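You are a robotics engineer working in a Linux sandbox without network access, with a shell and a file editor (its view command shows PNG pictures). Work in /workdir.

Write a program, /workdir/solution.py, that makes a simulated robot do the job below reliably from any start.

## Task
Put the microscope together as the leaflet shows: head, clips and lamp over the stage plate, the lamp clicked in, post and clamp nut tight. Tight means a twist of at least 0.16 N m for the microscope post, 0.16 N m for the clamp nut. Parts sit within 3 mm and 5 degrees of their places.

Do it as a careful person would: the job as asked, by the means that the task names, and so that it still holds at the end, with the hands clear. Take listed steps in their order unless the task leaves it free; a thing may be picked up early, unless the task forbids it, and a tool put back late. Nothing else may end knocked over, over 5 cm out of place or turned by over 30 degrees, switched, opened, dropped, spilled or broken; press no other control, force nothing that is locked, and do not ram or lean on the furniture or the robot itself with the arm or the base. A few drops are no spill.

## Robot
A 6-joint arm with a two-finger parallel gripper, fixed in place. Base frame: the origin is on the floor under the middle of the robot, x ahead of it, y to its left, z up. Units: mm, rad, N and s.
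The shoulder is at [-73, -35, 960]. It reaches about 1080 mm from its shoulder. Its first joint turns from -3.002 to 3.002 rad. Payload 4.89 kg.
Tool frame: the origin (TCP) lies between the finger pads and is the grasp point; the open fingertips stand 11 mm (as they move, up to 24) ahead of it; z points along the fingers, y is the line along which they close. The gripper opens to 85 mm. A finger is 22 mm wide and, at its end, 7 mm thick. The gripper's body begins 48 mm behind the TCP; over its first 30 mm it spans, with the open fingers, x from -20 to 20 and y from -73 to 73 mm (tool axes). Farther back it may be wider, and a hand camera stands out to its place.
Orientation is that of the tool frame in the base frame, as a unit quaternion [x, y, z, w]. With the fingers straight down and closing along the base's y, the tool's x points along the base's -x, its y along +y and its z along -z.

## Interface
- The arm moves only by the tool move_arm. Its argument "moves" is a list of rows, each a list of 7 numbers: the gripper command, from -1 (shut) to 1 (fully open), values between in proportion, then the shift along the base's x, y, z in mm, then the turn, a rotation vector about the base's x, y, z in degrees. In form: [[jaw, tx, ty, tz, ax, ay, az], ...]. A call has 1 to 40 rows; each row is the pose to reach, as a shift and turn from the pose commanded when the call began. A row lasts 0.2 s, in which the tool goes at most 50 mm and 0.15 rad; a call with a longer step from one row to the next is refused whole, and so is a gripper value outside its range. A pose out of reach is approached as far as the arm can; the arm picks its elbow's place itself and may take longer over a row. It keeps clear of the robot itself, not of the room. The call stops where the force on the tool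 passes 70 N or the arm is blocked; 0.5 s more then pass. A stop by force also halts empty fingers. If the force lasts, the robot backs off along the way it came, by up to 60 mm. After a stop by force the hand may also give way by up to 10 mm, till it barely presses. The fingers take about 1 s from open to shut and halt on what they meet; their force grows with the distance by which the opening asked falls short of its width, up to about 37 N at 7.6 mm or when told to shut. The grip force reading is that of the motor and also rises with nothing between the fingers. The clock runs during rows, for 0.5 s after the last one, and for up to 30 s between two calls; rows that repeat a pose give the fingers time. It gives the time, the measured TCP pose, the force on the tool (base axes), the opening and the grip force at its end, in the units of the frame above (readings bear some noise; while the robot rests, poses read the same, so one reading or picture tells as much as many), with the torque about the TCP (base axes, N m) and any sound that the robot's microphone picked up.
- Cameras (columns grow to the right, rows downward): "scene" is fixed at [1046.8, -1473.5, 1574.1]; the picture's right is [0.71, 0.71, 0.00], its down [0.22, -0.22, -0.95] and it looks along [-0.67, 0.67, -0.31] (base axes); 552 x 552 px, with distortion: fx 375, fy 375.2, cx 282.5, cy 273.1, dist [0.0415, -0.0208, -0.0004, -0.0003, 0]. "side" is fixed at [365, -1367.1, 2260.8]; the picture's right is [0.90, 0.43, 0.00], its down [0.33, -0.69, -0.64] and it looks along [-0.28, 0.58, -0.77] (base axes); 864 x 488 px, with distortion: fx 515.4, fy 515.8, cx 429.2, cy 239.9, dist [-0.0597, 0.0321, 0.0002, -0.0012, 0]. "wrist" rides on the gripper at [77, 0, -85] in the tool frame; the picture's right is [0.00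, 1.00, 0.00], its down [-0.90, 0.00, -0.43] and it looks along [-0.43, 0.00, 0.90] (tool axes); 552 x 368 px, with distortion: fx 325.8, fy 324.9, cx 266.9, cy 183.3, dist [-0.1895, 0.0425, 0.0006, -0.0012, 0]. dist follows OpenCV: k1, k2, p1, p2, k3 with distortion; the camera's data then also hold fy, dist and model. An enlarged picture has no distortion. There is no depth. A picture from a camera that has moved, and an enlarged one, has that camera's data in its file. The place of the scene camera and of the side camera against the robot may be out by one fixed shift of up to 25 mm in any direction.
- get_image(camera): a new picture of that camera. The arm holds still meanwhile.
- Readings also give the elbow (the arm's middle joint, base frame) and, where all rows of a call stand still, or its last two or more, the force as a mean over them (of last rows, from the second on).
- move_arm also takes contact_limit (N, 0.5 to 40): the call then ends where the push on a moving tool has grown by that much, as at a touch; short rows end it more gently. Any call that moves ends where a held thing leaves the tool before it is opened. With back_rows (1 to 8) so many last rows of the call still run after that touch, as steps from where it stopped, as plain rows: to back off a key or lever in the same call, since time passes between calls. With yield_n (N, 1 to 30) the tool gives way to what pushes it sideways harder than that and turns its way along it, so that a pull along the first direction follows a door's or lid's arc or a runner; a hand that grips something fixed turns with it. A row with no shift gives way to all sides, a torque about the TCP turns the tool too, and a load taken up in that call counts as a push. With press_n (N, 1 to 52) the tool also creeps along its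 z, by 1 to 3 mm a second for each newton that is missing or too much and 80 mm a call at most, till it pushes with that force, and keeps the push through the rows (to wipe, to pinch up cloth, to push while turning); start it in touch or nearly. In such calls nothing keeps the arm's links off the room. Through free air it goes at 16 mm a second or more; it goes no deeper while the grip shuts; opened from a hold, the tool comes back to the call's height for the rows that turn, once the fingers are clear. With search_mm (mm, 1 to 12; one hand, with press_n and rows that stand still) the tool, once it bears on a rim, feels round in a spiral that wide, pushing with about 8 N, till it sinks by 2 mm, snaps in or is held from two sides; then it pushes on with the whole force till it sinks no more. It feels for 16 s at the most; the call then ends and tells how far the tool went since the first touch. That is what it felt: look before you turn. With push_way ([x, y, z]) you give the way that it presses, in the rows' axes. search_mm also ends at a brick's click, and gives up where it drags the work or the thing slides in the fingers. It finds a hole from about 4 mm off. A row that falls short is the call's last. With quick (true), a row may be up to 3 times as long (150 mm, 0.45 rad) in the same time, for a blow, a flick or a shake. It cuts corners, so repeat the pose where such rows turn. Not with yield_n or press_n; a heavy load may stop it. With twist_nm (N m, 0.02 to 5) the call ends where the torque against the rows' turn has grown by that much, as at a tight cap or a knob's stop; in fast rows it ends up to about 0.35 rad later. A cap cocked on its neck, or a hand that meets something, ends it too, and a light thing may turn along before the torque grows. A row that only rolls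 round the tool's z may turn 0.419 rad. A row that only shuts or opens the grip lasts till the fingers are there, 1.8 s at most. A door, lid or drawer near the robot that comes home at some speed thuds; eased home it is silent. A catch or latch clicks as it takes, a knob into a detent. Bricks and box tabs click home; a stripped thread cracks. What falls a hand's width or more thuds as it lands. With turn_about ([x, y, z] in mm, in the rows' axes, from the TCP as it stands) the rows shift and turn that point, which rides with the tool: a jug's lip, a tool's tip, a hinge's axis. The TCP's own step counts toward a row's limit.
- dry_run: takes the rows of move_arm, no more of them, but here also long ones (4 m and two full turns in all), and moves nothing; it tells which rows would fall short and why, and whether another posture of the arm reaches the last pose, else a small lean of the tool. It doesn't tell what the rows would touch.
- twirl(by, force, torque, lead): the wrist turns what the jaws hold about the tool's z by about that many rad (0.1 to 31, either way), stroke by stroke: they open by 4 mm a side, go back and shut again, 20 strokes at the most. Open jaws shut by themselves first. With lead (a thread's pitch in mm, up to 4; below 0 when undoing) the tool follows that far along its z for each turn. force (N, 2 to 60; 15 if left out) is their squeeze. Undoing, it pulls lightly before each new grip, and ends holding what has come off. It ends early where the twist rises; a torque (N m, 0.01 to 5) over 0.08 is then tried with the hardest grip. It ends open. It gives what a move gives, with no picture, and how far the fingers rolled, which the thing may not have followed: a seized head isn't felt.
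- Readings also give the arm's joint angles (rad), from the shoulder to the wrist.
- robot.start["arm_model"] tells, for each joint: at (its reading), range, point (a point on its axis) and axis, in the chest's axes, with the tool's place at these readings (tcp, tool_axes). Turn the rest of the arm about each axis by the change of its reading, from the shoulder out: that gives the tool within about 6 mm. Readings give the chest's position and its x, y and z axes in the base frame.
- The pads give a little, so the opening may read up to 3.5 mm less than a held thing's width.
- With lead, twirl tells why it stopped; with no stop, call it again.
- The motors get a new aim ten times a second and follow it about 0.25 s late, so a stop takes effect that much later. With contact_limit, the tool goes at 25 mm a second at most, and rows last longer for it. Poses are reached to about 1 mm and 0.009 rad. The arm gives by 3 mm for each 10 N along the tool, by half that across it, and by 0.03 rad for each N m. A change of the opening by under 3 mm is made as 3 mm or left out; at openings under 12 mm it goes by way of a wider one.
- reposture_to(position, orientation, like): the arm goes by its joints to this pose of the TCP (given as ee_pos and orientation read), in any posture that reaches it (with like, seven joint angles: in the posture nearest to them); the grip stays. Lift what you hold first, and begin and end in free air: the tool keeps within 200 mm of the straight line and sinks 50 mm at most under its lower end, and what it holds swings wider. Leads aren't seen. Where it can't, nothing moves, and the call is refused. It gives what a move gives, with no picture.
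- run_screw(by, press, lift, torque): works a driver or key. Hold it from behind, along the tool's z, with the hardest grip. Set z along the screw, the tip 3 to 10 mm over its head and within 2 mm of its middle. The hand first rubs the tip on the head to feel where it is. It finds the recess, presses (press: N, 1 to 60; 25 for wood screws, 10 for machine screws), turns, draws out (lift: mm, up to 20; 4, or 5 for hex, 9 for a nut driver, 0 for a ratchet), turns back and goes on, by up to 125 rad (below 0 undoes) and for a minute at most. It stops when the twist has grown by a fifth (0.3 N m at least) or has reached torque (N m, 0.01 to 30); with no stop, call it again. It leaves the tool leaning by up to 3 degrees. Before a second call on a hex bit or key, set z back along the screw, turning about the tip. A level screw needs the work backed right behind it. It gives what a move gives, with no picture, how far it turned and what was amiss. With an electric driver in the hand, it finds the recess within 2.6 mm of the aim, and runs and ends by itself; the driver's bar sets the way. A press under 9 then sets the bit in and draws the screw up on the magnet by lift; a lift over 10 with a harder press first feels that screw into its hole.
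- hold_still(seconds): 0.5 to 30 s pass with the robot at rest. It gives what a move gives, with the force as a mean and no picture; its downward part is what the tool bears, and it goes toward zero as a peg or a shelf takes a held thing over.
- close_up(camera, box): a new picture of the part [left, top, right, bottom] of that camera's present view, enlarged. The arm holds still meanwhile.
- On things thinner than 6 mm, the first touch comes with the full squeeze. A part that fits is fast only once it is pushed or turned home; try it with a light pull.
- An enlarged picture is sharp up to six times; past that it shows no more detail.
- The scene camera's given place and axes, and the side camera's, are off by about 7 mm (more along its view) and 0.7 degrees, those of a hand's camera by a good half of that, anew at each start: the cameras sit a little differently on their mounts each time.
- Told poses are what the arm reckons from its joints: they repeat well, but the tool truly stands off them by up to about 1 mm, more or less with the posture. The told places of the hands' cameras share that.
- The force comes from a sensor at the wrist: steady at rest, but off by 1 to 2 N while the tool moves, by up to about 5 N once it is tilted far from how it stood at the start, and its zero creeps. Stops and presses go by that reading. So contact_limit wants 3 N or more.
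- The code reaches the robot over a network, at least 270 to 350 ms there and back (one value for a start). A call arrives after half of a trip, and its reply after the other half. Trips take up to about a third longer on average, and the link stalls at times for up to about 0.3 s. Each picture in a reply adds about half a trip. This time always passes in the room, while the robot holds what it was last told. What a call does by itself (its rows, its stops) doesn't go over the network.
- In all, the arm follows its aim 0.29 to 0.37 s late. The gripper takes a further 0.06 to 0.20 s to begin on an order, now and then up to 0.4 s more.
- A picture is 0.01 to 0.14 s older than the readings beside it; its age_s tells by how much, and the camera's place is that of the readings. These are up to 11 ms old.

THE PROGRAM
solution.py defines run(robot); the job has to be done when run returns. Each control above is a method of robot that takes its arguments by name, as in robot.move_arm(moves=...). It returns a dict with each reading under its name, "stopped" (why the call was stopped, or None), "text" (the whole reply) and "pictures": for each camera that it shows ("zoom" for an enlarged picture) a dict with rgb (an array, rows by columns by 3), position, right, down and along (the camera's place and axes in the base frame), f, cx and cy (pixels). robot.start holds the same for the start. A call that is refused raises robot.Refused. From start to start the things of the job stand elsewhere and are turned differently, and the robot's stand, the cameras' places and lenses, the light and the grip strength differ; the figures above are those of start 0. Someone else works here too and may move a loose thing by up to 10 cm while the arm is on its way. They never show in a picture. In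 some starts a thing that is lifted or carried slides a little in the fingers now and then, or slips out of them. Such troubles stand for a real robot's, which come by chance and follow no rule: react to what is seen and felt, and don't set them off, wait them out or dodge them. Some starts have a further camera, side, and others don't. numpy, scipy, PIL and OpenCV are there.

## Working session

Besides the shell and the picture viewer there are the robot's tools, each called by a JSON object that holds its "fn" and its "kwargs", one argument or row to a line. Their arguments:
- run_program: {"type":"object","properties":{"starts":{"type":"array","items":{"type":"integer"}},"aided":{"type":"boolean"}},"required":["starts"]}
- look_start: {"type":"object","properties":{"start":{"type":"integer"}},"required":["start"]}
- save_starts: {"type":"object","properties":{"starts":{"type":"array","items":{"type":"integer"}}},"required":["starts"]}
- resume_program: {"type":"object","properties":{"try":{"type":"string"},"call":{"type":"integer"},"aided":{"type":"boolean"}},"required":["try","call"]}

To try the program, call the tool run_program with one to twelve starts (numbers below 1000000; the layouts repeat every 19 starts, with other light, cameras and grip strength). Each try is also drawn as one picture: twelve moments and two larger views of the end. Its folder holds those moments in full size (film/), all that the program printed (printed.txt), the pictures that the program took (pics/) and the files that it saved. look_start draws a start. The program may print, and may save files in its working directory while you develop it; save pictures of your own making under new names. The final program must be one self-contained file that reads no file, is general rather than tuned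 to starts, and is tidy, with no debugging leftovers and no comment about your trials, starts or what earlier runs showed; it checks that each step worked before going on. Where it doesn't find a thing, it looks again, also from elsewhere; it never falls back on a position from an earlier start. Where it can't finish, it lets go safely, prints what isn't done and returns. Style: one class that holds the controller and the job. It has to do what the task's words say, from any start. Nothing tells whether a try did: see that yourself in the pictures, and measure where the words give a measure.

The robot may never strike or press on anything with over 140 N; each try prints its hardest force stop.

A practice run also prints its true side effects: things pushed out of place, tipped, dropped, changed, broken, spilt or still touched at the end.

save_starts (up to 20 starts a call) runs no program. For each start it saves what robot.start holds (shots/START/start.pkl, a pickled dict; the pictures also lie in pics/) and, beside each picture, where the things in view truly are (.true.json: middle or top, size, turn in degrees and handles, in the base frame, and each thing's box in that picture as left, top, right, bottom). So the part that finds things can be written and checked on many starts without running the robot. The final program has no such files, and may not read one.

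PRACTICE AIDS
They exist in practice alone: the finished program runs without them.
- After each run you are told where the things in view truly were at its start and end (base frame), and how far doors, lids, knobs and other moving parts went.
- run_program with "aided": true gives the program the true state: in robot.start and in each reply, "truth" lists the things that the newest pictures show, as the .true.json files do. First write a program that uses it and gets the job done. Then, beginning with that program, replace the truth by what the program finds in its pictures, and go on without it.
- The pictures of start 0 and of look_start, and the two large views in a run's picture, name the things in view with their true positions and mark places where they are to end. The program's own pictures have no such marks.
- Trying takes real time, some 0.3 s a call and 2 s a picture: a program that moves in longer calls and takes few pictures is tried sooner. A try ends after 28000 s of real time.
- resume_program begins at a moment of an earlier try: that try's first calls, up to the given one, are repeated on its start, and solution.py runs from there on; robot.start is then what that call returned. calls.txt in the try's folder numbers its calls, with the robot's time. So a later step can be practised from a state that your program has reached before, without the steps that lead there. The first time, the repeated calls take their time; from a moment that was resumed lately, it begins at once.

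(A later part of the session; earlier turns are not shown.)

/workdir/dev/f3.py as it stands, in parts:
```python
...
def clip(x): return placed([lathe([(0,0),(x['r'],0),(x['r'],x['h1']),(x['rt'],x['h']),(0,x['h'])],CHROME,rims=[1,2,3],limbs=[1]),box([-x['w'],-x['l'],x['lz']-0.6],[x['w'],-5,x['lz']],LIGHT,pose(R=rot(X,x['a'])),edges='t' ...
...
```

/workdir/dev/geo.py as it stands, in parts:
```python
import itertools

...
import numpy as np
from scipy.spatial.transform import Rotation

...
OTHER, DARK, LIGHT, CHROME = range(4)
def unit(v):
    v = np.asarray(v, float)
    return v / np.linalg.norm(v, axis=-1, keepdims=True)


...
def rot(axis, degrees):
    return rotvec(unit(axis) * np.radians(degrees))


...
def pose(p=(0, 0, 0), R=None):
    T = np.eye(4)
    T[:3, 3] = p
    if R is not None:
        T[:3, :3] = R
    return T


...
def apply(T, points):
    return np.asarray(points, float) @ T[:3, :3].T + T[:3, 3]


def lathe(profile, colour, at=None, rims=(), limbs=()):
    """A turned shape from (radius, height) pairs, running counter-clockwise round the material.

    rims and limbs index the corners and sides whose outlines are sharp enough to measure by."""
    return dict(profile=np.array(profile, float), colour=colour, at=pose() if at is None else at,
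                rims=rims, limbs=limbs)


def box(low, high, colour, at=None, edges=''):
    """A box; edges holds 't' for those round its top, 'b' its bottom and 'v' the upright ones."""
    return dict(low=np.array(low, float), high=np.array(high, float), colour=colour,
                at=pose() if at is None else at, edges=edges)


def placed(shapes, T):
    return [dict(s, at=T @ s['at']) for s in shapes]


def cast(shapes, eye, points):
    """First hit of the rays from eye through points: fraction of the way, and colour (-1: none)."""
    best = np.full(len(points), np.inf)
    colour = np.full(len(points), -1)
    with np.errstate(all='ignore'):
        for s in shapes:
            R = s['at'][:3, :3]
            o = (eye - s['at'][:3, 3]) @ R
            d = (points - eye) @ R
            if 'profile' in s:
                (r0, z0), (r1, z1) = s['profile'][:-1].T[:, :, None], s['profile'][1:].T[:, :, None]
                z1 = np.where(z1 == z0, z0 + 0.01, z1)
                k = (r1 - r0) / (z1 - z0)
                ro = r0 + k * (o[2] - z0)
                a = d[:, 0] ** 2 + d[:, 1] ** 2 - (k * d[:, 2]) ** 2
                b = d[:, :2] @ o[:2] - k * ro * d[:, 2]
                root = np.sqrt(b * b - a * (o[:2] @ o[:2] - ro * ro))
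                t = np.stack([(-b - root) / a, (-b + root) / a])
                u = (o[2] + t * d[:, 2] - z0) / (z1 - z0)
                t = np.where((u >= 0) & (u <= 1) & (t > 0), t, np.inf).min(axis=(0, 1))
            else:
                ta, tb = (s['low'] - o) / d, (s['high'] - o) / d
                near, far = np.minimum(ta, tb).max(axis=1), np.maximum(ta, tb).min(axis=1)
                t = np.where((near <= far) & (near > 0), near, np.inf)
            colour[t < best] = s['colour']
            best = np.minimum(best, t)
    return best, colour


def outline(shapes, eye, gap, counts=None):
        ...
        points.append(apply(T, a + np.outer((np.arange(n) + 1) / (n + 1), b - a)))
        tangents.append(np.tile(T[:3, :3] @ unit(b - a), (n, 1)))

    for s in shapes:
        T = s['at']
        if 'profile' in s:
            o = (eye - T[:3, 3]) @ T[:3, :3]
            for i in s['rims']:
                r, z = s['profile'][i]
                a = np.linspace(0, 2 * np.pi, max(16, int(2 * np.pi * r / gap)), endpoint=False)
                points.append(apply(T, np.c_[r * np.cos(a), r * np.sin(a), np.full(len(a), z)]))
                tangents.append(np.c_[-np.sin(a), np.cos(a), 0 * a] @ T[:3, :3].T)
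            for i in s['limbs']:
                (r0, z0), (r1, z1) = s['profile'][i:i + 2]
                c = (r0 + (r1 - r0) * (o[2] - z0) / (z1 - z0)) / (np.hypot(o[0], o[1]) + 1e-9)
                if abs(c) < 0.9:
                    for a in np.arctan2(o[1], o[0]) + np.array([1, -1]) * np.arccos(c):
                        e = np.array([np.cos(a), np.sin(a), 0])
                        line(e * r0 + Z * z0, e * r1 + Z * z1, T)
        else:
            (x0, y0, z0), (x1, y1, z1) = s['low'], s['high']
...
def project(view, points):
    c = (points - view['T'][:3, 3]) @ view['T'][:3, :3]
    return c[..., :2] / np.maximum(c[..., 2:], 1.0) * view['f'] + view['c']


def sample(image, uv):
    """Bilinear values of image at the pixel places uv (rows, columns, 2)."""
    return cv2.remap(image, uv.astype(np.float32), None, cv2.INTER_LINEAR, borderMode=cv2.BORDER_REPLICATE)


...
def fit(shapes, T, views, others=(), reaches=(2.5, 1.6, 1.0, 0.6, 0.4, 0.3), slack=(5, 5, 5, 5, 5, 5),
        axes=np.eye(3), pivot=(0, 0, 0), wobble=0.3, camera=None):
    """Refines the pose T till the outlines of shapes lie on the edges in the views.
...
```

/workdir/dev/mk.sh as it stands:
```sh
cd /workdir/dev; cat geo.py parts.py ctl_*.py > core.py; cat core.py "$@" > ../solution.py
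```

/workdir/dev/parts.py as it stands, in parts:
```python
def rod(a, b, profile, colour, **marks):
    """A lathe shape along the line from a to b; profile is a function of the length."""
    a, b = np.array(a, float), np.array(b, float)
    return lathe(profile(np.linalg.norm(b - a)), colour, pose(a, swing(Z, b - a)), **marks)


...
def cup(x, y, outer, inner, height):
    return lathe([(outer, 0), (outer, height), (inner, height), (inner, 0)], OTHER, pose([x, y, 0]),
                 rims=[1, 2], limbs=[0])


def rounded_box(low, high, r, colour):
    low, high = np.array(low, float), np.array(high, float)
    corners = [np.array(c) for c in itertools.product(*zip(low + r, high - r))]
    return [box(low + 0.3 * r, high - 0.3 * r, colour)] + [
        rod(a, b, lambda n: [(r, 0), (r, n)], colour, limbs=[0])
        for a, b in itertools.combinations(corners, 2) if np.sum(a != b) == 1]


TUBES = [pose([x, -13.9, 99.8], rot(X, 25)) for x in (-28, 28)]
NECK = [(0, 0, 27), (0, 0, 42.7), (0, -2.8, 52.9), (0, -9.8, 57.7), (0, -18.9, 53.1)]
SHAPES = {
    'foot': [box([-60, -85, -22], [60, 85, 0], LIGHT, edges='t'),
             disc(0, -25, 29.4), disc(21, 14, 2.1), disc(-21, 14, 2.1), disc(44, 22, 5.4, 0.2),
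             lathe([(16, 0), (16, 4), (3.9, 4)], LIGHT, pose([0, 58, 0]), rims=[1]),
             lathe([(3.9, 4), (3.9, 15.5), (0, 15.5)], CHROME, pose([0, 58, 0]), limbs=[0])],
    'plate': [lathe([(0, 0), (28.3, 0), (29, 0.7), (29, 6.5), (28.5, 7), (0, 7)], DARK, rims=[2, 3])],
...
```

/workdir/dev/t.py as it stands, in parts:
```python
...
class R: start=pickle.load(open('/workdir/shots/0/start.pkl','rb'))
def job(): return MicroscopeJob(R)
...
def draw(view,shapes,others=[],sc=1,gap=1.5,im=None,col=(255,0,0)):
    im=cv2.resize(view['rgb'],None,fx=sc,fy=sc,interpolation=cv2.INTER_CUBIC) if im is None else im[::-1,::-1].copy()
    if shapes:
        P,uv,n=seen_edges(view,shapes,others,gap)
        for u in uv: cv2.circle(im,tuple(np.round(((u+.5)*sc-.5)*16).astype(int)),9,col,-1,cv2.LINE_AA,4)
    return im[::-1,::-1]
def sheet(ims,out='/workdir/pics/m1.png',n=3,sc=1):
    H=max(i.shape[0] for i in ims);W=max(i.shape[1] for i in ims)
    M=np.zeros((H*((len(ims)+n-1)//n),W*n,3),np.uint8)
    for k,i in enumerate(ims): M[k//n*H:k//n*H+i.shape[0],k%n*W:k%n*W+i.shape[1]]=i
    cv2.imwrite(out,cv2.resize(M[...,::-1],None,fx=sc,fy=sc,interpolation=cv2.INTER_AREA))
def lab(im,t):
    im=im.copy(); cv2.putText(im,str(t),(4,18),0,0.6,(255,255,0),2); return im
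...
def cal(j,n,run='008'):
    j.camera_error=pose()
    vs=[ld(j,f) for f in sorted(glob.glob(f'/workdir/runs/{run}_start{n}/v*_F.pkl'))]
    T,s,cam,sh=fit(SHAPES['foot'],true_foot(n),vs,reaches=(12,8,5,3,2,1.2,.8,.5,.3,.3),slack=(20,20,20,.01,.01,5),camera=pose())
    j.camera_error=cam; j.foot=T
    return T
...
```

```bash
cd /workdir/dev; python3 - <<'E'
s=open('geo.py').read()
s=s.replace('''def cast(shapes, eye, points):''','''def circle(r, z, gap):
    a = np.linspace(0, 2 * np.pi, max(12, int(2 * np.pi * r / gap)), endpoint=False)
    return np.c_[r * np.cos(a), r * np.sin(a), np.full(len(a), z)]


def surface(shapes, gap=2.5):
    """Points about gap mm apart all over the shapes."""
    def spaced(a, b):
        return np.linspace(a, b, 2 + int(np.linalg.norm(b - a) / gap))

    clouds = []
    for s in shapes:
        if 'profile' in s:
            sides = zip(s['profile'], s['profile'][1:])
            points = np.vstack([circle(r, z, gap) for a, b in sides for r, z in spaced(a, b)])
        else:
            points = np.stack(np.meshgrid(*map(spaced, s['low'], s['high'])), axis=-1).reshape(-1, 3)
            points = points[np.any((points == s['low']) | (points == s['high']), axis=1)]
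        clouds.append(apply(s['at'], points))
    points = np.vstack(clouds)
    return points[np.unique(np.round(points / (0.4 * gap)), axis=0, return_index=True)[1]]


def cast(shapes, eye, points):''')
s=s.replace('''                r, z = s['profile'][i]
                a = np.linspace(0, 2 * np.pi, max(16, int(2 * np.pi * r / gap)), endpoint=False)
                points.append(apply(T, np.c_[r * np.cos(a), r * np.sin(a), np.full(len(a), z)]))
                tangents.append(np.c_[-np.sin(a), np.cos(a), 0 * a] @ T[:3, :3].T)
''','''                rim = circle(*s['profile'][i], gap)
                points.append(apply(T, rim))
                tangents.append(unit(np.cross(Z, rim)) @ T[:3, :3].T)
''')
s+='''

def probes(shapes, count=70):
    """Points on the shapes as seen from above and points just beside them, as (x, y, z, colour) rows."""
    cloud, eye = surface(shapes), 1e4 * Z
    x, y = np.meshgrid(*(np.arange(cloud[:, i].min() - 5, cloud[:, i].max() + 5) for i in (0, 1)))
    share, colour = (a.reshape(x.shape) for a in cast(shapes, eye, np.c_[x.ravel(), y.ravel(), 0 * x.ravel()]))
    table = np.dstack([x, y, 1e4 * (1 - np.minimum(share, 1)), colour])
    distance, (row, column) = ndimage.distance_transform_edt(colour < 0, return_indices=True)
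    table[..., 2:] = table[row, column, 2:]
    on, beside = table[ndimage.binary_erosion(colour > OTHER)], table[(distance > 2.5) & (distance < 4.5)]
    return [rows[np.random.default_rng(0).permutation(len(rows))[:count]] for rows in (on, beside)]


def sweep(views, shapes, rests, yaws, centre, radius, floor, count, cell=2.0):
    """The count poses within radius of centre at which the colours in the views best suit the shapes."""
    pad, n = int(75 / cell), int(2 * radius / cell)
    low = np.asarray(centre[:2]) - radius - pad * cell
    layers = {}

    def layer(colour, level):
        if (colour, level) not in layers:
            x, y = np.meshgrid(*(low[i] + cell * np.arange(n + 2 * pad) for i in (0, 1)))
            points = np.dstack([x, y, np.full(x.shape, floor + 3.0 * level)])
            seen = np.array([sample(v['classes'][colour], project(v, points)) for v in views])
            layers[colour, level] = np.where(np.isfinite(seen).sum(axis=0) > 1, np.fmin.reduce(seen), 0)
        return layers[colour, level]

    found = []
    for rest in rests:
        groups = probes(placed(shapes, rest))
        best, best_yaw = np.zeros((n, n), np.float32), np.zeros((n, n))
        for yaw in yaws:
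            score = np.zeros((n, n), np.float32)
            for rows, weight in zip(groups, (1.0, -0.7)):
                shifts = np.round(rows[:, :3] @ rot(Z, yaw).T / [cell, cell, 3]).astype(int) + [pad, pad, 0]
                for (i, j, level), colour in zip(shifts, rows[:, 3]):
                    score += np.float32(weight / len(rows)) * layer(int(colour), level)[j:j + n, i:i + n]
            best_yaw[score > best] = yaw
            best = np.maximum(best, score)
        for j, i in np.argwhere((best > 0.2) & (best == ndimage.maximum_filter(best, 7))):
            place = [*(low + cell * (np.array([i, j]) + pad)), floor]
            found.append((float(best[j, i]), pose(place, rot(Z, best_yaw[j, i])) @ rest))
    return sorted(found, key=lambda item: -item[0])[:count]
'''
s=s.replace("from scipy.spatial.transform","from scipy import ndimage\nfrom scipy.spatial.transform")
open('geo.py','w').write(s)
s=open('parts.py').read()
s=s.replace('''TUBES = [''','''def tray(*holders):
    corners = [(137.3, 102.3, 5.5), (-137.3, 102.3, 5.5), (-137.3, -102.3, 5.5), (137.3, -102.3, 5.5)]
    return list(holders) + [rod(a, b, lambda n: [(2.5, 0), (2.5, n)], OTHER, limbs=[0])
                            for a, b in zip(corners, corners[1:] + corners)]


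def resting(kind, R, lift=0.0):
    """The pose of a part that lies turned by R, centred over the origin, lift above the floor."""
    cloud = CLOUDS[kind] @ R.T
    low, high = cloud.min(axis=0), cloud.max(axis=0)
    return pose([*-(low + high)[:2] / 2, lift - low[2]], R)


TUBES = [''')
s=s.replace('''SHAPES = {
''','''SHAPES = {
    'stand-tray': tray(cup(62, -30, 6.5, 2.1, 13), cup(109, -30, 6.5, 2.1, 13), cup(5, 54.5, 17.5, 13.6, 10),
                       lathe([(20, 0), (20, 7), (0, 7)], OTHER, pose([85, 47, 0]))),
    'optics-tray': tray(cup(-65, 60, 10.4, 3.1, 13), cup(55, 35, 27.6, 23.6, 12)),
''')
s+='''CLOUDS = {kind: surface(shapes) for kind, shapes in SHAPES.items()}
UPRIGHT = np.eye(3)
RESTS = {kind: [resting(kind, *way) for way in ways] for kind, ways in {
    'head': [(UPRIGHT,), (rot(X, -90),), (rot(X, 80),)],
    'arm': [(UPRIGHT,), (rot(X, 172),)],
    'plate': [(UPRIGHT, 7), (UPRIGHT,)],
    'post': [(UPRIGHT,), (rot(X, 90),)],
    'eyepiece': [(UPRIGHT,), (rot(X, 180),), (rot(X, 90),)],
    'ring': [(UPRIGHT,)],
    'nut': [(UPRIGHT,), (rot(X, 180),), (rot(X, 90),)],
    'lamp': [(UPRIGHT, 3), (rot(Y, 90) @ rot(Z, 6),), (rot(Y, -90) @ rot(Z, -6),)],
    'clip': [(UPRIGHT, 3), (rot(X, 16),), (rot(X, 168),), (rot(Y, 90),), (rot(Y, -90),)],
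}.items()}
ROUND = ('plate', 'post', 'ring', 'nut', 'eyepiece')
'''
open('parts.py','w').write(s)
E
cat > ctl_3.py <<'E'

    def classify(self, view, known):
        """Marks how dark, light or just colourless each pixel is; known things' pixels are left open."""
        image = view['image'] / self.white
        level = image.mean(axis=2)
        tint = (image[..., 1:].max(axis=2) - image[..., 0]) / (level + 0.05)
        plain = np.clip((0.14 - tint) / 0.08, 0, 1)
        light = np.clip((level - 0.34) / 0.12, 0, 1)
        covered = np.zeros(level.shape, bool)
        for name in known:
            u, v = np.round(project(view, self.cloud(name))).astype(int).T
            inside = (u >= 0) & (u < level.shape[1]) & (v >= 0) & (v < level.shape[0])
            covered[v[inside], u[inside]] = True
        spread = int(2 * view['f'] / (view['T'][2, 3] - self.floor)) + 1
        covered = ndimage.binary_dilation(covered, iterations=spread)
        covered[[0, -1]] = covered[:, [0, -1]] = True
        view['classes'] = {colour: np.where(covered, np.nan, value).astype(np.float32) for colour, value in (
            (OTHER, 0 * plain), (DARK, plain * (1 - light)), (LIGHT, plain * light), (CHROME, plain))}

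    def cloud(self, name):
        return apply(self.things[name], CLOUDS[kind_of(name)])

    def shapes_near(self, centre, radius, without=()):
        return [s for name, T in self.things.items() if name not in without and 'tray' not in name
                and np.linalg.norm(self.cloud(name) - centre, axis=1).min() < radius
                for s in placed(SHAPES[kind_of(name)], T)]

    def refine(self, name, T, views, reaches=(3, 2, 1.2, 0.7, 0.4, 0.3)):
        """Fits a loose part's pose to the views; returns it and how much of its outline was seen."""
        kind = kind_of(name)
        middle = CLOUDS[kind].mean(axis=0)
        others = self.shapes_near(apply(T, middle), 110, [name])
        tilt = 10 if kind in ('clip', 'lamp') else 0.2 if abs(T[2, 2]) > 0.999 else 5
        return fit(SHAPES[kind], T, views, others, reaches, (5, 5, 4, tilt, tilt, 10), pivot=middle)[:2]

    def recognise(self, name, areas):
        """Searches areas (views, centre, radius) for a part; returns its likeliest pose and a score."""
        kind = kind_of(name)
        best = (None, 0.0)
        for views, centre, radius in areas:
            for view in views:
                self.classify(view, [n for n in self.things if n != name and kind_of(n) in RESTS])
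            for colours, T in sweep(views, SHAPES[kind], RESTS[kind], range(0, 360, 10), centre, radius, self.floor + 4, 5):
                if colours > best[1]:
                    T, edges = self.refine(name, T, views)
                    self.log.append((name, colours, edges, T))
                    if colours * edges > best[1]:
                        best = (T, colours * edges)
        return best
E
cat >> parts.py <<'E'
PARTS = ('head', 'arm', 'plate', 'post', 'eyepiece 1', 'eyepiece 2', 'ring', 'nut', 'lamp', 'clip 1', 'clip 2')


def kind_of(name):
    return name.split()[0]
E
sh mk.sh; cat > a8.py <<'E'
from t import *
import sys
j=job(); ims=[]
for n in map(int,sys.argv[1:]):
    F=cal(j,n); j.things={'foot':F}; j.floor=F[2,3]-22
    P=apply(F,[[45,-40,0],[-45,-40,0],[-40,40,0],[0,25,0],[35,50,0]])
    j.white=np.median([sample(v['image'],project(v,P)[None])[0] for v in views(j,n,'F')],axis=(0,1))/[1,.97,.88]
    areas=[(views(j,n,'L'),apply(F,[-245,-10,0]),170),(views(j,n,'R'),apply(F,[235,0,0]),170)]
    for name in PARTS:
        j.log=[]; t0=time.time()
        T,s=j.recognise(name,areas)
        if T is not None: j.things[name]=T
        print(n,name,'%.2f'%s,T[:3,3].round(1),'tilt %.0f'%np.degrees(np.arccos(T[2,2])),'|',' '.join('%.2f/%.2f'%(c,e)+('*' if np.linalg.norm(U[:3,3]-T[:3,3])<4 else '') for _,c,e,U in j.log),'%.1fs'%(time.time()-t0))
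    sh=[s for k,T in j.things.items() for s in placed(SHAPES[kind_of(k)],T)]
    ims+=[lab(draw(a[0][0],sh,gap=3),n) for a in areas]
sheet(ims,n=2 if len(ims)<5 else 4)
E
python3 a8.py 0 15
```

```text
0 head 0.25 [441.4 435.3 743.9] tilt 0 | 0.41/0.14 0.41/0.13 0.40/0.17 0.40/0.16 0.40/0.20 0.68/0.37* 0.42/0.15 0.42/0.12 0.41/0.17 0.41/0.10 1.6s
0 arm 0.52 [ 80.2 947.8 744.7] tilt 0 | 0.75/0.70* 0.67/0.72 0.56/0.21 0.7s
0 plate 0.70 [187.5 821.9 752.1] tilt 0 | 0.98/0.70* 0.97/0.72* 0.4s
0 post 0.27 [217.8 694.8 757.3] tilt 90 | 0.70/0.07 0.70/0.35 0.70/0.39* 0.70/0.16 0.69/0.22 0.68/0.12 0.65/0.22 0.65/0.36 0.65/0.27 0.64/0.16 0.6s
0 eyepiece 1 0.22 [550.  700.3 787.9] tilt 180 | 0.70/0.03 0.70/0.04 0.70/0.04 0.70/0.06 0.70/0.05 0.73/0.30* 0.71/0.13 0.71/0.17 0.71/0.20 0.71/0.20 0.9s
0 eyepiece 2 0.14 [331.3 663.4 790.2] tilt 180 | 0.70/0.03 0.70/0.04 0.70/0.04 0.70/0.06 0.70/0.05 0.71/0.13 0.71/0.17 0.71/0.20* 0.71/0.20* 0.71/0.20 0.9s
0 ring 0.64 [ 89.3 839.8 745.9] tilt 0 | 0.85/0.76* 0.2s
0 nut 0.64 [ 47.3 801.2 745.7] tilt 0 | 0.80/0.80* 0.67/0.73 0.5s
0 lamp 0.27 [398.9 524.5 747.6] tilt 80 | 0.22/0.08 0.21/0.06 0.21/0.14 0.21/0.08 0.21/0.13 0.55/0.50* 0.41/0.29 0.37/0.43 0.32/0.27 0.32/0.34 1.0s
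0 clip 1 0.75 [148.1 754.3 758.6] tilt 2 | 0.92/0.81* 0.92/0.78 0.89/0.20 0.87/0.15 0.85/0.08 0.87/0.33 0.87/0.58 0.86/0.41 0.86/0.35 0.86/0.25 1.0s
0 clip 2 0.72 [116.6 787.9 758. ] tilt 3 | 0.92/0.78* 0.89/0.20 0.87/0.15 0.85/0.08 0.85/0.09 0.87/0.33 0.87/0.58 0.86/0.41 0.86/0.35 0.86/0.25 1.0s
15 head 0.16 [479.6 391.7 744.9] tilt 0 | 0.46/0.16 0.43/0.17 0.41/0.05 0.41/0.17 0.40/0.07 0.59/0.28* 0.54/0.27 0.42/0.15 0.41/0.14 0.41/0.15 1.4s
15 arm 0.59 [ 48.4 839.7 742.6] tilt 0 | 0.76/0.78* 0.67/0.67 0.6s
15 plate 0.76 [159.6 717.1 752.3] tilt 0 | 0.90/0.79* 0.90/0.84* 0.3s
15 post 0.54 [110.7 781.6 743.4] tilt 0 | 0.73/0.28 0.70/0.36 0.69/0.11 0.67/0.80* 0.62/0.06 0.68/0.17 0.66/0.24 0.65/0.29 0.57/0.12 0.57/0.15 0.7s
15 eyepiece 1 0.17 [238.6 665.  787.9] tilt 180 | 0.77/0.20 0.77/0.16 0.76/0.19 0.74/0.23* 0.72/0.12 0.74/0.13 0.74/0.23 0.73/0.09 0.73/0.14 0.73/0.20 0.8s
15 eyepiece 2 0.17 [300.3 558.6 786.1] tilt 180 | 0.78/0.18 0.77/0.20 0.72/0.12 0.72/0.10 0.72/0.07 0.74/0.13 0.74/0.23* 0.73/0.09 0.73/0.14 0.73/0.20 0.8s
15 ring 0.74 [ 68.5 747.1 744.4] tilt 0 | 0.84/0.87* 0.2s
15 nut 0.65 [ 20.5 691.6 743.9] tilt 0 | 0.79/0.81* 0.65/0.79 0.5s
15 lamp 0.35 [338.  409.9 752.9] tilt 89 | 0.33/0.19 0.31/0.26 0.31/0.28 0.30/0.24 0.30/0.25 0.59/0.59* 0.45/0.38 0.44/0.41 0.38/0.31 0.36/0.31 1.0s
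15 clip 1 0.79 [ 82.8 628.4 756.4] tilt 172 | 0.91/0.84 0.87/0.90* 0.87/0.34 0.86/0.23 0.85/0.08 0.83/0.33 0.83/0.26 0.83/0.29 0.82/0.22 0.82/0.27 1.0s
15 clip 2 0.76 [122.9 647.9 757.5] tilt 2 | 0.91/0.84* 0.87/0.34 0.86/0.23 0.85/0.08 0.84/0.33 0.83/0.33 0.83/0.26 0.83/0.29 0.82/0.22 0.82/0.27 1.0s
```

```bash
cd /workdir/dev; python3 - <<'E'
s=open('parts.py').read()
s=s.replace("return [box(low + 0.3 * r, high - 0.3 * r, colour)] + [","return [box(low + r * (1 - axis), high - r * (1 - axis), colour) for axis in (X, Y, Z)] + [")
open('parts.py','w').write(s)
s=open('geo.py').read()
s=s.replace("""    table[..., 2:] = table[row, column, 2:]
""","""    table[..., 2] = table[row, column, 2]
    table[colour < 0, 3] = DARK if np.all(colour <= DARK) else CHROME
""")
open('geo.py','w').write(s)
E
sh mk.sh; python3 a8.py 0 15
```

```text
0 head 0.24 [437.2 437.6 744.9] tilt 0 | 0.48/0.05 0.46/0.15 0.46/0.14 0.45/0.16 0.44/0.14 0.63/0.39* 0.45/0.23 0.42/0.17 0.41/0.16 0.38/0.10 1.5s
0 arm 0.47 [ 80.2 947.8 744.7] tilt 0 | 0.67/0.70* 0.61/0.71 0.7s
0 plate 0.70 [187.5 821.9 752.1] tilt 0 | 0.98/0.70* 0.97/0.72* 0.4s
0 post 0.27 [217.8 694.8 757.3] tilt 90 | 0.70/0.07 0.70/0.35 0.70/0.39* 0.70/0.16 0.69/0.22 0.68/0.12 0.65/0.22 0.65/0.36 0.65/0.27 0.64/0.16 0.6s
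0 eyepiece 1 0.28 [349.5 551.6 745. ] tilt 0 | 0.57/0.03 0.54/0.05 0.44/0.20 0.40/0.01 0.39/0.02 0.49/0.16 0.49/0.13 0.41/0.67* 0.35/0.19 0.35/0.29 0.9s
0 eyepiece 2 0.09 [ 54.5 774.1 756.7] tilt 91 | 0.57/0.03 0.54/0.05 0.44/0.20* 0.40/0.01 0.39/0.02 0.49/0.16 0.49/0.13 0.35/0.19 0.35/0.17 0.35/0.16 0.8s
0 ring 0.64 [ 89.3 839.8 745.9] tilt 0 | 0.85/0.76* 0.2s
0 nut 0.16 [411.3 523.2 743.4] tilt 0 | 0.47/0.34* 0.38/0.34 0.38/0.36 0.37/0.42 0.6sTraceback (most recent call last):
  File "/workdir/dev/a8.py", line 13, in <module>
    print(n,name,'%.2f'%s,T[:3,3].round(1),'tilt %.0f'%np.degrees(np.arccos(T[2,2])),'|',' '.join('%.2f/%.2f'%(c,e)+('*' if np.linalg.norm(U[:3,3]-T[:3,3])<4 else '') for _,c,e,U in j.log),'%.1fs'%(time.time()-t0))
                          ~^^^^^^
TypeError: 'NoneType' object is not subscriptable
```

View /workdir/pics/m1.png

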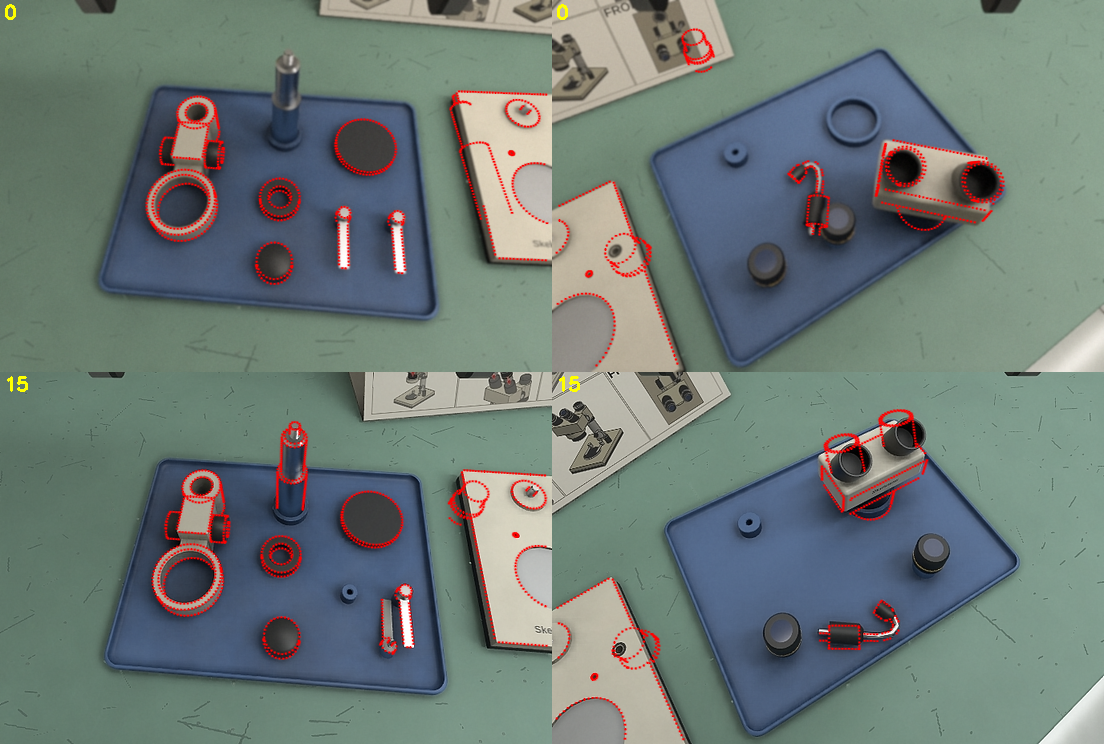

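```bash
cd /workdir/dev; python3 - <<'E'
s=open('geo.py').read()
s=s[:s.index("def probes(")]
s+='''def probes(shapes, count=50):
    """Weighted groups of (x, y, z, colour) rows: points on top of, all over and just beside the shapes."""
    cloud, eye = surface(shapes), 1e4 * Z
    x, y = np.meshgrid(*(np.arange(cloud[:, i].min() - 6, cloud[:, i].max() + 6) for i in (0, 1)))
    share, colour = (a.reshape(x.shape) for a in cast(shapes, eye, np.c_[x.ravel(), y.ravel(), 0 * x.ravel()]))
    distance, nearest = ndimage.distance_transform_edt(colour < 0, return_indices=True)
    plain = DARK if np.all(colour <= DARK) else CHROME
    table = np.dstack([x, y, 1e4 * (1 - share[tuple(nearest)]), np.where(colour < 0, plain, colour)])
    top, beside = table[ndimage.binary_erosion(colour > OTHER)], table[(distance > 3) & (distance < 5)]
    matt = [s for s in shapes if s['colour'] in (DARK, LIGHT)]
    body = np.pad(surface(matt), ((0, 0), (0, 1)), constant_values=plain) if matt else top
    return [(rows[np.random.default_rng(0).permutation(len(rows))[:count]], weight)
            for rows, weight in ((top, 0.5), (body, 0.5), (beside, -0.25))]


def sweep(views, shapes, rests, centre, radius, floor, cell=2.0):
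    """Scored poses within radius of centre at which the colours in the views suit the shapes, best first."""
    pad, n = int(80 / cell), int(2 * radius / cell)
    low = np.asarray(centre[:2]) - radius - pad * cell
    x, y = np.meshgrid(*(low[i] + cell * np.arange(n + 2 * pad) for i in (0, 1)))

    @functools.cache
    def layer(colour, level):
        points = np.dstack([x, y, np.full(x.shape, floor + 3.0 * level)])
        seen = np.array([sample(v['classes'][colour], project(v, points)) for v in views])
        return np.where(np.isfinite(seen).sum(axis=0) > 1, np.fmin.reduce(seen), 0)

    found = []
    for rest in rests:
        groups = probes(placed(shapes, rest))
        for yaw in range(0, 360, 10):
            score = np.zeros((n, n), np.float32)
            for rows, weight in groups:
                shifts = np.round(rows[:, :3] @ rot(Z, yaw).T / [cell, cell, 3]).astype(int) + [pad, pad, 0]
                for (i, j, level), colour in zip(shifts, rows[:, 3]):
                    score += np.float32(weight / len(rows)) * layer(colour, level)[j:j + n, i:i + n]
            for j, i in np.argwhere((score > 0.35) & (score == ndimage.maximum_filter(score, 9))):
                place = [x[j + pad, i + pad], y[j + pad, i + pad], floor]
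                found.append((float(score[j, i]), pose(place, rot(Z, yaw)) @ rest))
    return sorted(found, key=lambda item: -item[0])
'''
s=s.replace("import itertools","import functools\nimport itertools")
open('geo.py','w').write(s)
s=open('parts.py').read()
s+='''

def apart(kind, a, b):
    """How far two poses of a part differ, in mm and in degrees; a round part may be turned about its axis."""
    middle = CLOUDS[kind].mean(axis=0) * ([0, 0, 1] if kind in ROUND else 1)
    cosine = a[:3, 2] @ b[:3, 2] if kind in ROUND else (np.trace(a[:3, :3].T @ b[:3, :3]) - 1) / 2
    return np.linalg.norm(apply(a, middle) - apply(b, middle)), np.degrees(np.arccos(np.clip(cosine, -1, 1)))
'''
open('parts.py','w').write(s)
s=open('ctl_3.py').read()
s=s[:s.index("    def recognise")]+'''    def recognise(self, name, areas):
        """Searches areas (views, centre, radius) for a part; returns its likeliest pose and a score."""
        kind = kind_of(name)
        guesses = []
        for views, centre, radius in areas:
            for view in views:
                self.classify(view, [n for n in self.things if n != name and 'tray' not in n])
            guesses += [(*guess, views) for guess in sweep(views, SHAPES[kind], RESTS[kind], centre, radius, self.floor + 4)]
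        best, tried = (None, 0.0), []
        for colours, T, views in sorted(guesses, key=lambda guess: -guess[0]):
            if len(tried) < 10 and colours > best[1] and not any(np.all(np.less(apart(kind, T, U), (6, 25))) for U in tried):
                tried.append(T)
                T, edges = self.refine(name, T, views)
                self.log.append((name, colours, edges, T))
                if colours * edges > best[1]:
                    best = (T, colours * edges)
        return best
'''
s=s.replace("np.where(covered, np.nan, value).astype(np.float32) for colour, value in (\n            (OTHER, 0 * plain), (DARK","np.where(covered, np.nan, ndimage.maximum_filter(value, 3)).astype(np.float32) for colour, value in (\n            (DARK")
open('ctl_3.py','w').write(s)
s=open('a8.py').read()
s=s.replace("        if T is not None: j.things[name]=T\n","        if T is None: print(n,name,'none'); continue\n        j.things[name]=T\n")
open('a8.py','w').write(s)
E
sh mk.sh; python3 a8.py 0 15
```

```text
0 head 0.37 [437.7 438.1 743.4] tilt 0 | 0.87/0.43* 0.74/0.35* 0.67/0.21 0.66/0.18 0.66/0.23 0.65/0.17* 0.63/0.30 0.63/0.18 0.62/0.16 0.60/0.25 2.2s
0 arm 0.60 [ 79.9 947.3 784.9] tilt 177 | 0.84/0.72* 0.80/0.42 0.64/0.16 0.64/0.39 0.63/0.12 0.62/0.30 0.61/0.24 0.61/0.12 0.61/0.16 1.3s
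0 plate 0.75 [187.  822.1 752.9] tilt 0 | 0.96/0.78* 0.93/0.48 0.87/0.72* 0.5s
0 post 0.57 [140.4 887.8 744.5] tilt 0 | 0.85/0.67* 0.84/0.26 0.81/0.07 0.80/0.21 0.79/0.07 0.79/0.07 0.79/0.23 0.77/0.36 0.77/0.19 0.77/0.09 0.8s
0 eyepiece 1 0.15 [554.5 676.5 759.6] tilt 89 | 0.67/0.17 0.67/0.20 0.67/0.11 0.67/0.20 0.63/0.19 0.59/0.16 0.58/0.10 0.56/0.27* 0.56/0.17 0.55/0.16 1.1s
0 eyepiece 2 0.15 [570.2 686.  787.3] tilt 180 | 0.67/0.20 0.64/0.15 0.63/0.18 0.59/0.16 0.58/0.10 0.58/0.26* 0.55/0.21 0.54/0.20 0.53/0.17 0.53/0.25 1.2s
0 ring 0.60 [ 89.3 839.8 745.8] tilt 0 | 0.78/0.76* 0.4s
0 nut 0.61 [ 47.3 801.2 745.8] tilt 0 | 0.77/0.79* 0.76/0.34 0.75/0.25 0.72/0.28 0.70/0.34 0.69/0.34 0.69/0.31 0.69/0.73 0.68/0.37 0.67/0.32 0.9s
0 lamp 0.56 [396.7 527.2 754.7] tilt 90 | 0.80/0.69* 1.0s
0 clip 1 0.74 [148.1 754.3 758.6] tilt 2 | 0.94/0.78 0.91/0.81* 0.91/0.31 0.90/0.12 0.89/0.07 0.89/0.12 0.87/0.18 0.86/0.58 0.86/0.17 0.86/0.51 1.3s
0 clip 2 0.74 [116.6 787.9 758. ] tilt 3 | 0.94/0.78* 0.91/0.31 0.90/0.12 0.89/0.07 0.89/0.12 0.87/0.18 0.86/0.17 0.86/0.51 0.86/0.12 0.86/0.11 1.3s
15 head 0.48 [486.7 395.5 743.7] tilt 0 | 0.84/0.57* 0.80/0.32 0.67/0.29 0.64/0.24* 0.63/0.25* 0.61/0.05 0.60/0.10 0.59/0.06 0.59/0.26 0.58/0.08 2.3s
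15 arm 0.65 [ 48.4 839.7 742.6] tilt 0 | 0.84/0.78* 0.81/0.76 0.78/0.51 0.67/0.45 1.1s
15 plate 0.74 [160.1 717.1 751.3] tilt 0 | 0.90/0.83* 0.88/0.85* 0.5s
15 post 0.68 [110.6 781.6 743.4] tilt 0 | 0.86/0.79* 0.84/0.09 0.84/0.08 0.83/0.07 0.82/0.08 0.81/0.08 0.79/0.25 0.79/0.12 0.77/0.09 0.76/0.09 0.7s
15 eyepiece 1 0.57 [328.  446.  743.5] tilt 0 | 0.69/0.04 0.66/0.87* 0.65/0.11 0.62/0.19 0.59/0.40 0.59/0.09 0.58/0.34 0.57/0.41 1.0s
15 eyepiece 2 0.23 [582.9 584.9 790.1] tilt 180 | 0.69/0.04 0.65/0.11 0.62/0.19 0.59/0.40* 0.59/0.09 0.58/0.34 0.57/0.41 0.55/0.08 0.55/0.23 0.55/0.22 1.0s
15 ring 0.69 [ 68.5 747.1 744.4] tilt 0 | 0.79/0.87* 0.3s
15 nut 0.62 [ 20.5 691.5 744. ] tilt 0 | 0.77/0.81* 0.74/0.36 0.73/0.25 0.70/0.37 0.69/0.79 0.67/0.33 0.67/0.26 0.67/0.26 0.67/0.33 0.67/0.31 0.8s
15 lamp 0.43 [338.2 408.9 752.7] tilt 86 | 0.76/0.57* 0.52/0.09 0.51/0.52* 0.49/0.13 0.48/0.12 0.48/0.11 0.48/0.04 0.48/0.11 0.47/0.39 0.46/0.32 1.3s
15 clip 1 0.83 [ 82.9 628.4 756.4] tilt 172 | 0.93/0.84 0.92/0.90* 0.91/0.77 0.90/0.17 0.89/0.06 0.88/0.09 0.88/0.08 0.88/0.02 0.88/0.02 0.87/0.04 1.2s
15 clip 2 0.78 [122.9 647.9 757.5] tilt 2 | 0.93/0.84* 0.90/0.17 0.89/0.64 0.89/0.06 0.88/0.09 0.88/0.08 0.88/0.02 0.88/0.02 0.87/0.04 0.87/0.03 1.1s
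```

View /workdir/pics/m1.png

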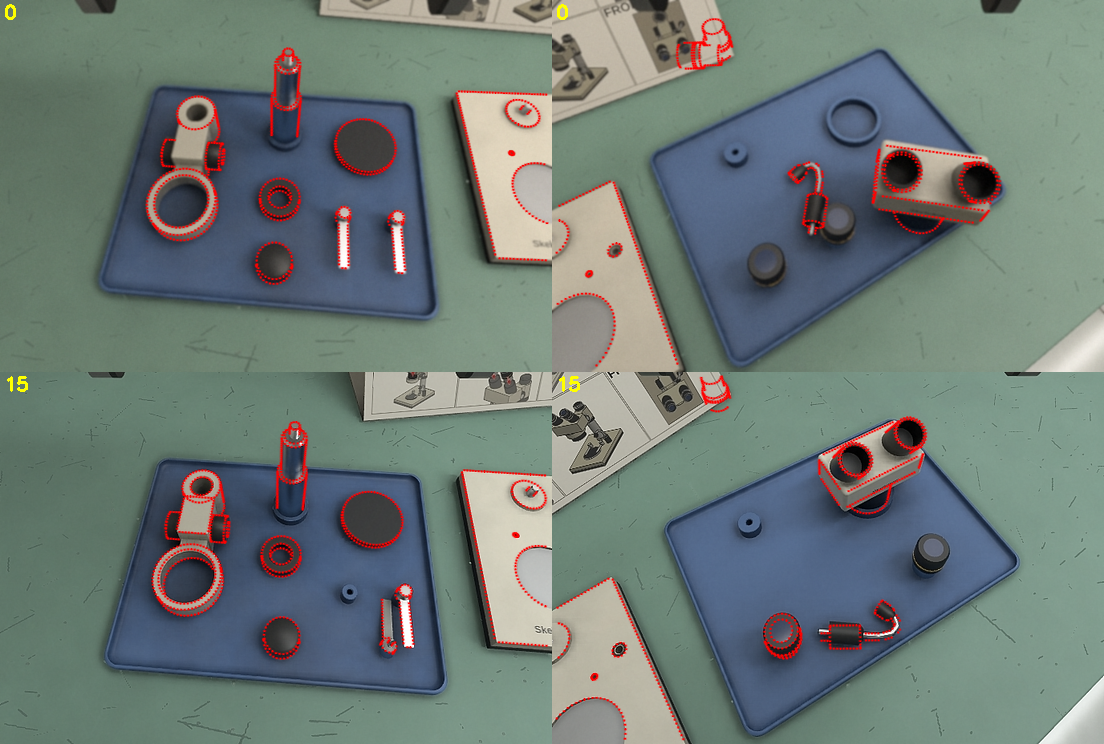

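```bash
cd /workdir/dev; cat >> t.py <<'E'
def setup(j,n,run='008'):
    F=cal(j,n,run); j.things={'foot':F}; j.floor=F[2,3]-22
    P=apply(F,[[45,-40,0],[-45,-40,0],[-40,40,0],[0,25,0],[35,50,0]])
    j.white=np.median([sample(v['image'],project(v,P)[None])[0] for v in views(j,n,'F',run)],axis=(0,1))/[1,.97,.88]
    j.log=[]
    return F
E
cat > a9.py <<'E'
from t import *
j=job(); ims=[]
for n,tag,k in ((0,'R',0),(5,'R',0),(9,'R',2),(9,'L',0)):
    setup(j,n); v=views(j,n,tag)[k]
    im=v['image']/j.white; lev=im.mean(2)
    ims.append(draw(v,None))
    for f in ((im[...,1]-im[...,0])/(lev+.05),lev*.6-.1):
        ims.append(cv2.applyColorMap(np.clip((f+.1)/.4*255,0,255).astype(np.uint8),cv2.COLORMAP_JET)[::-1,::-1,::-1])
sheet(ims,n=3)
E
python3 a9.py
```

```text
(no output)
```

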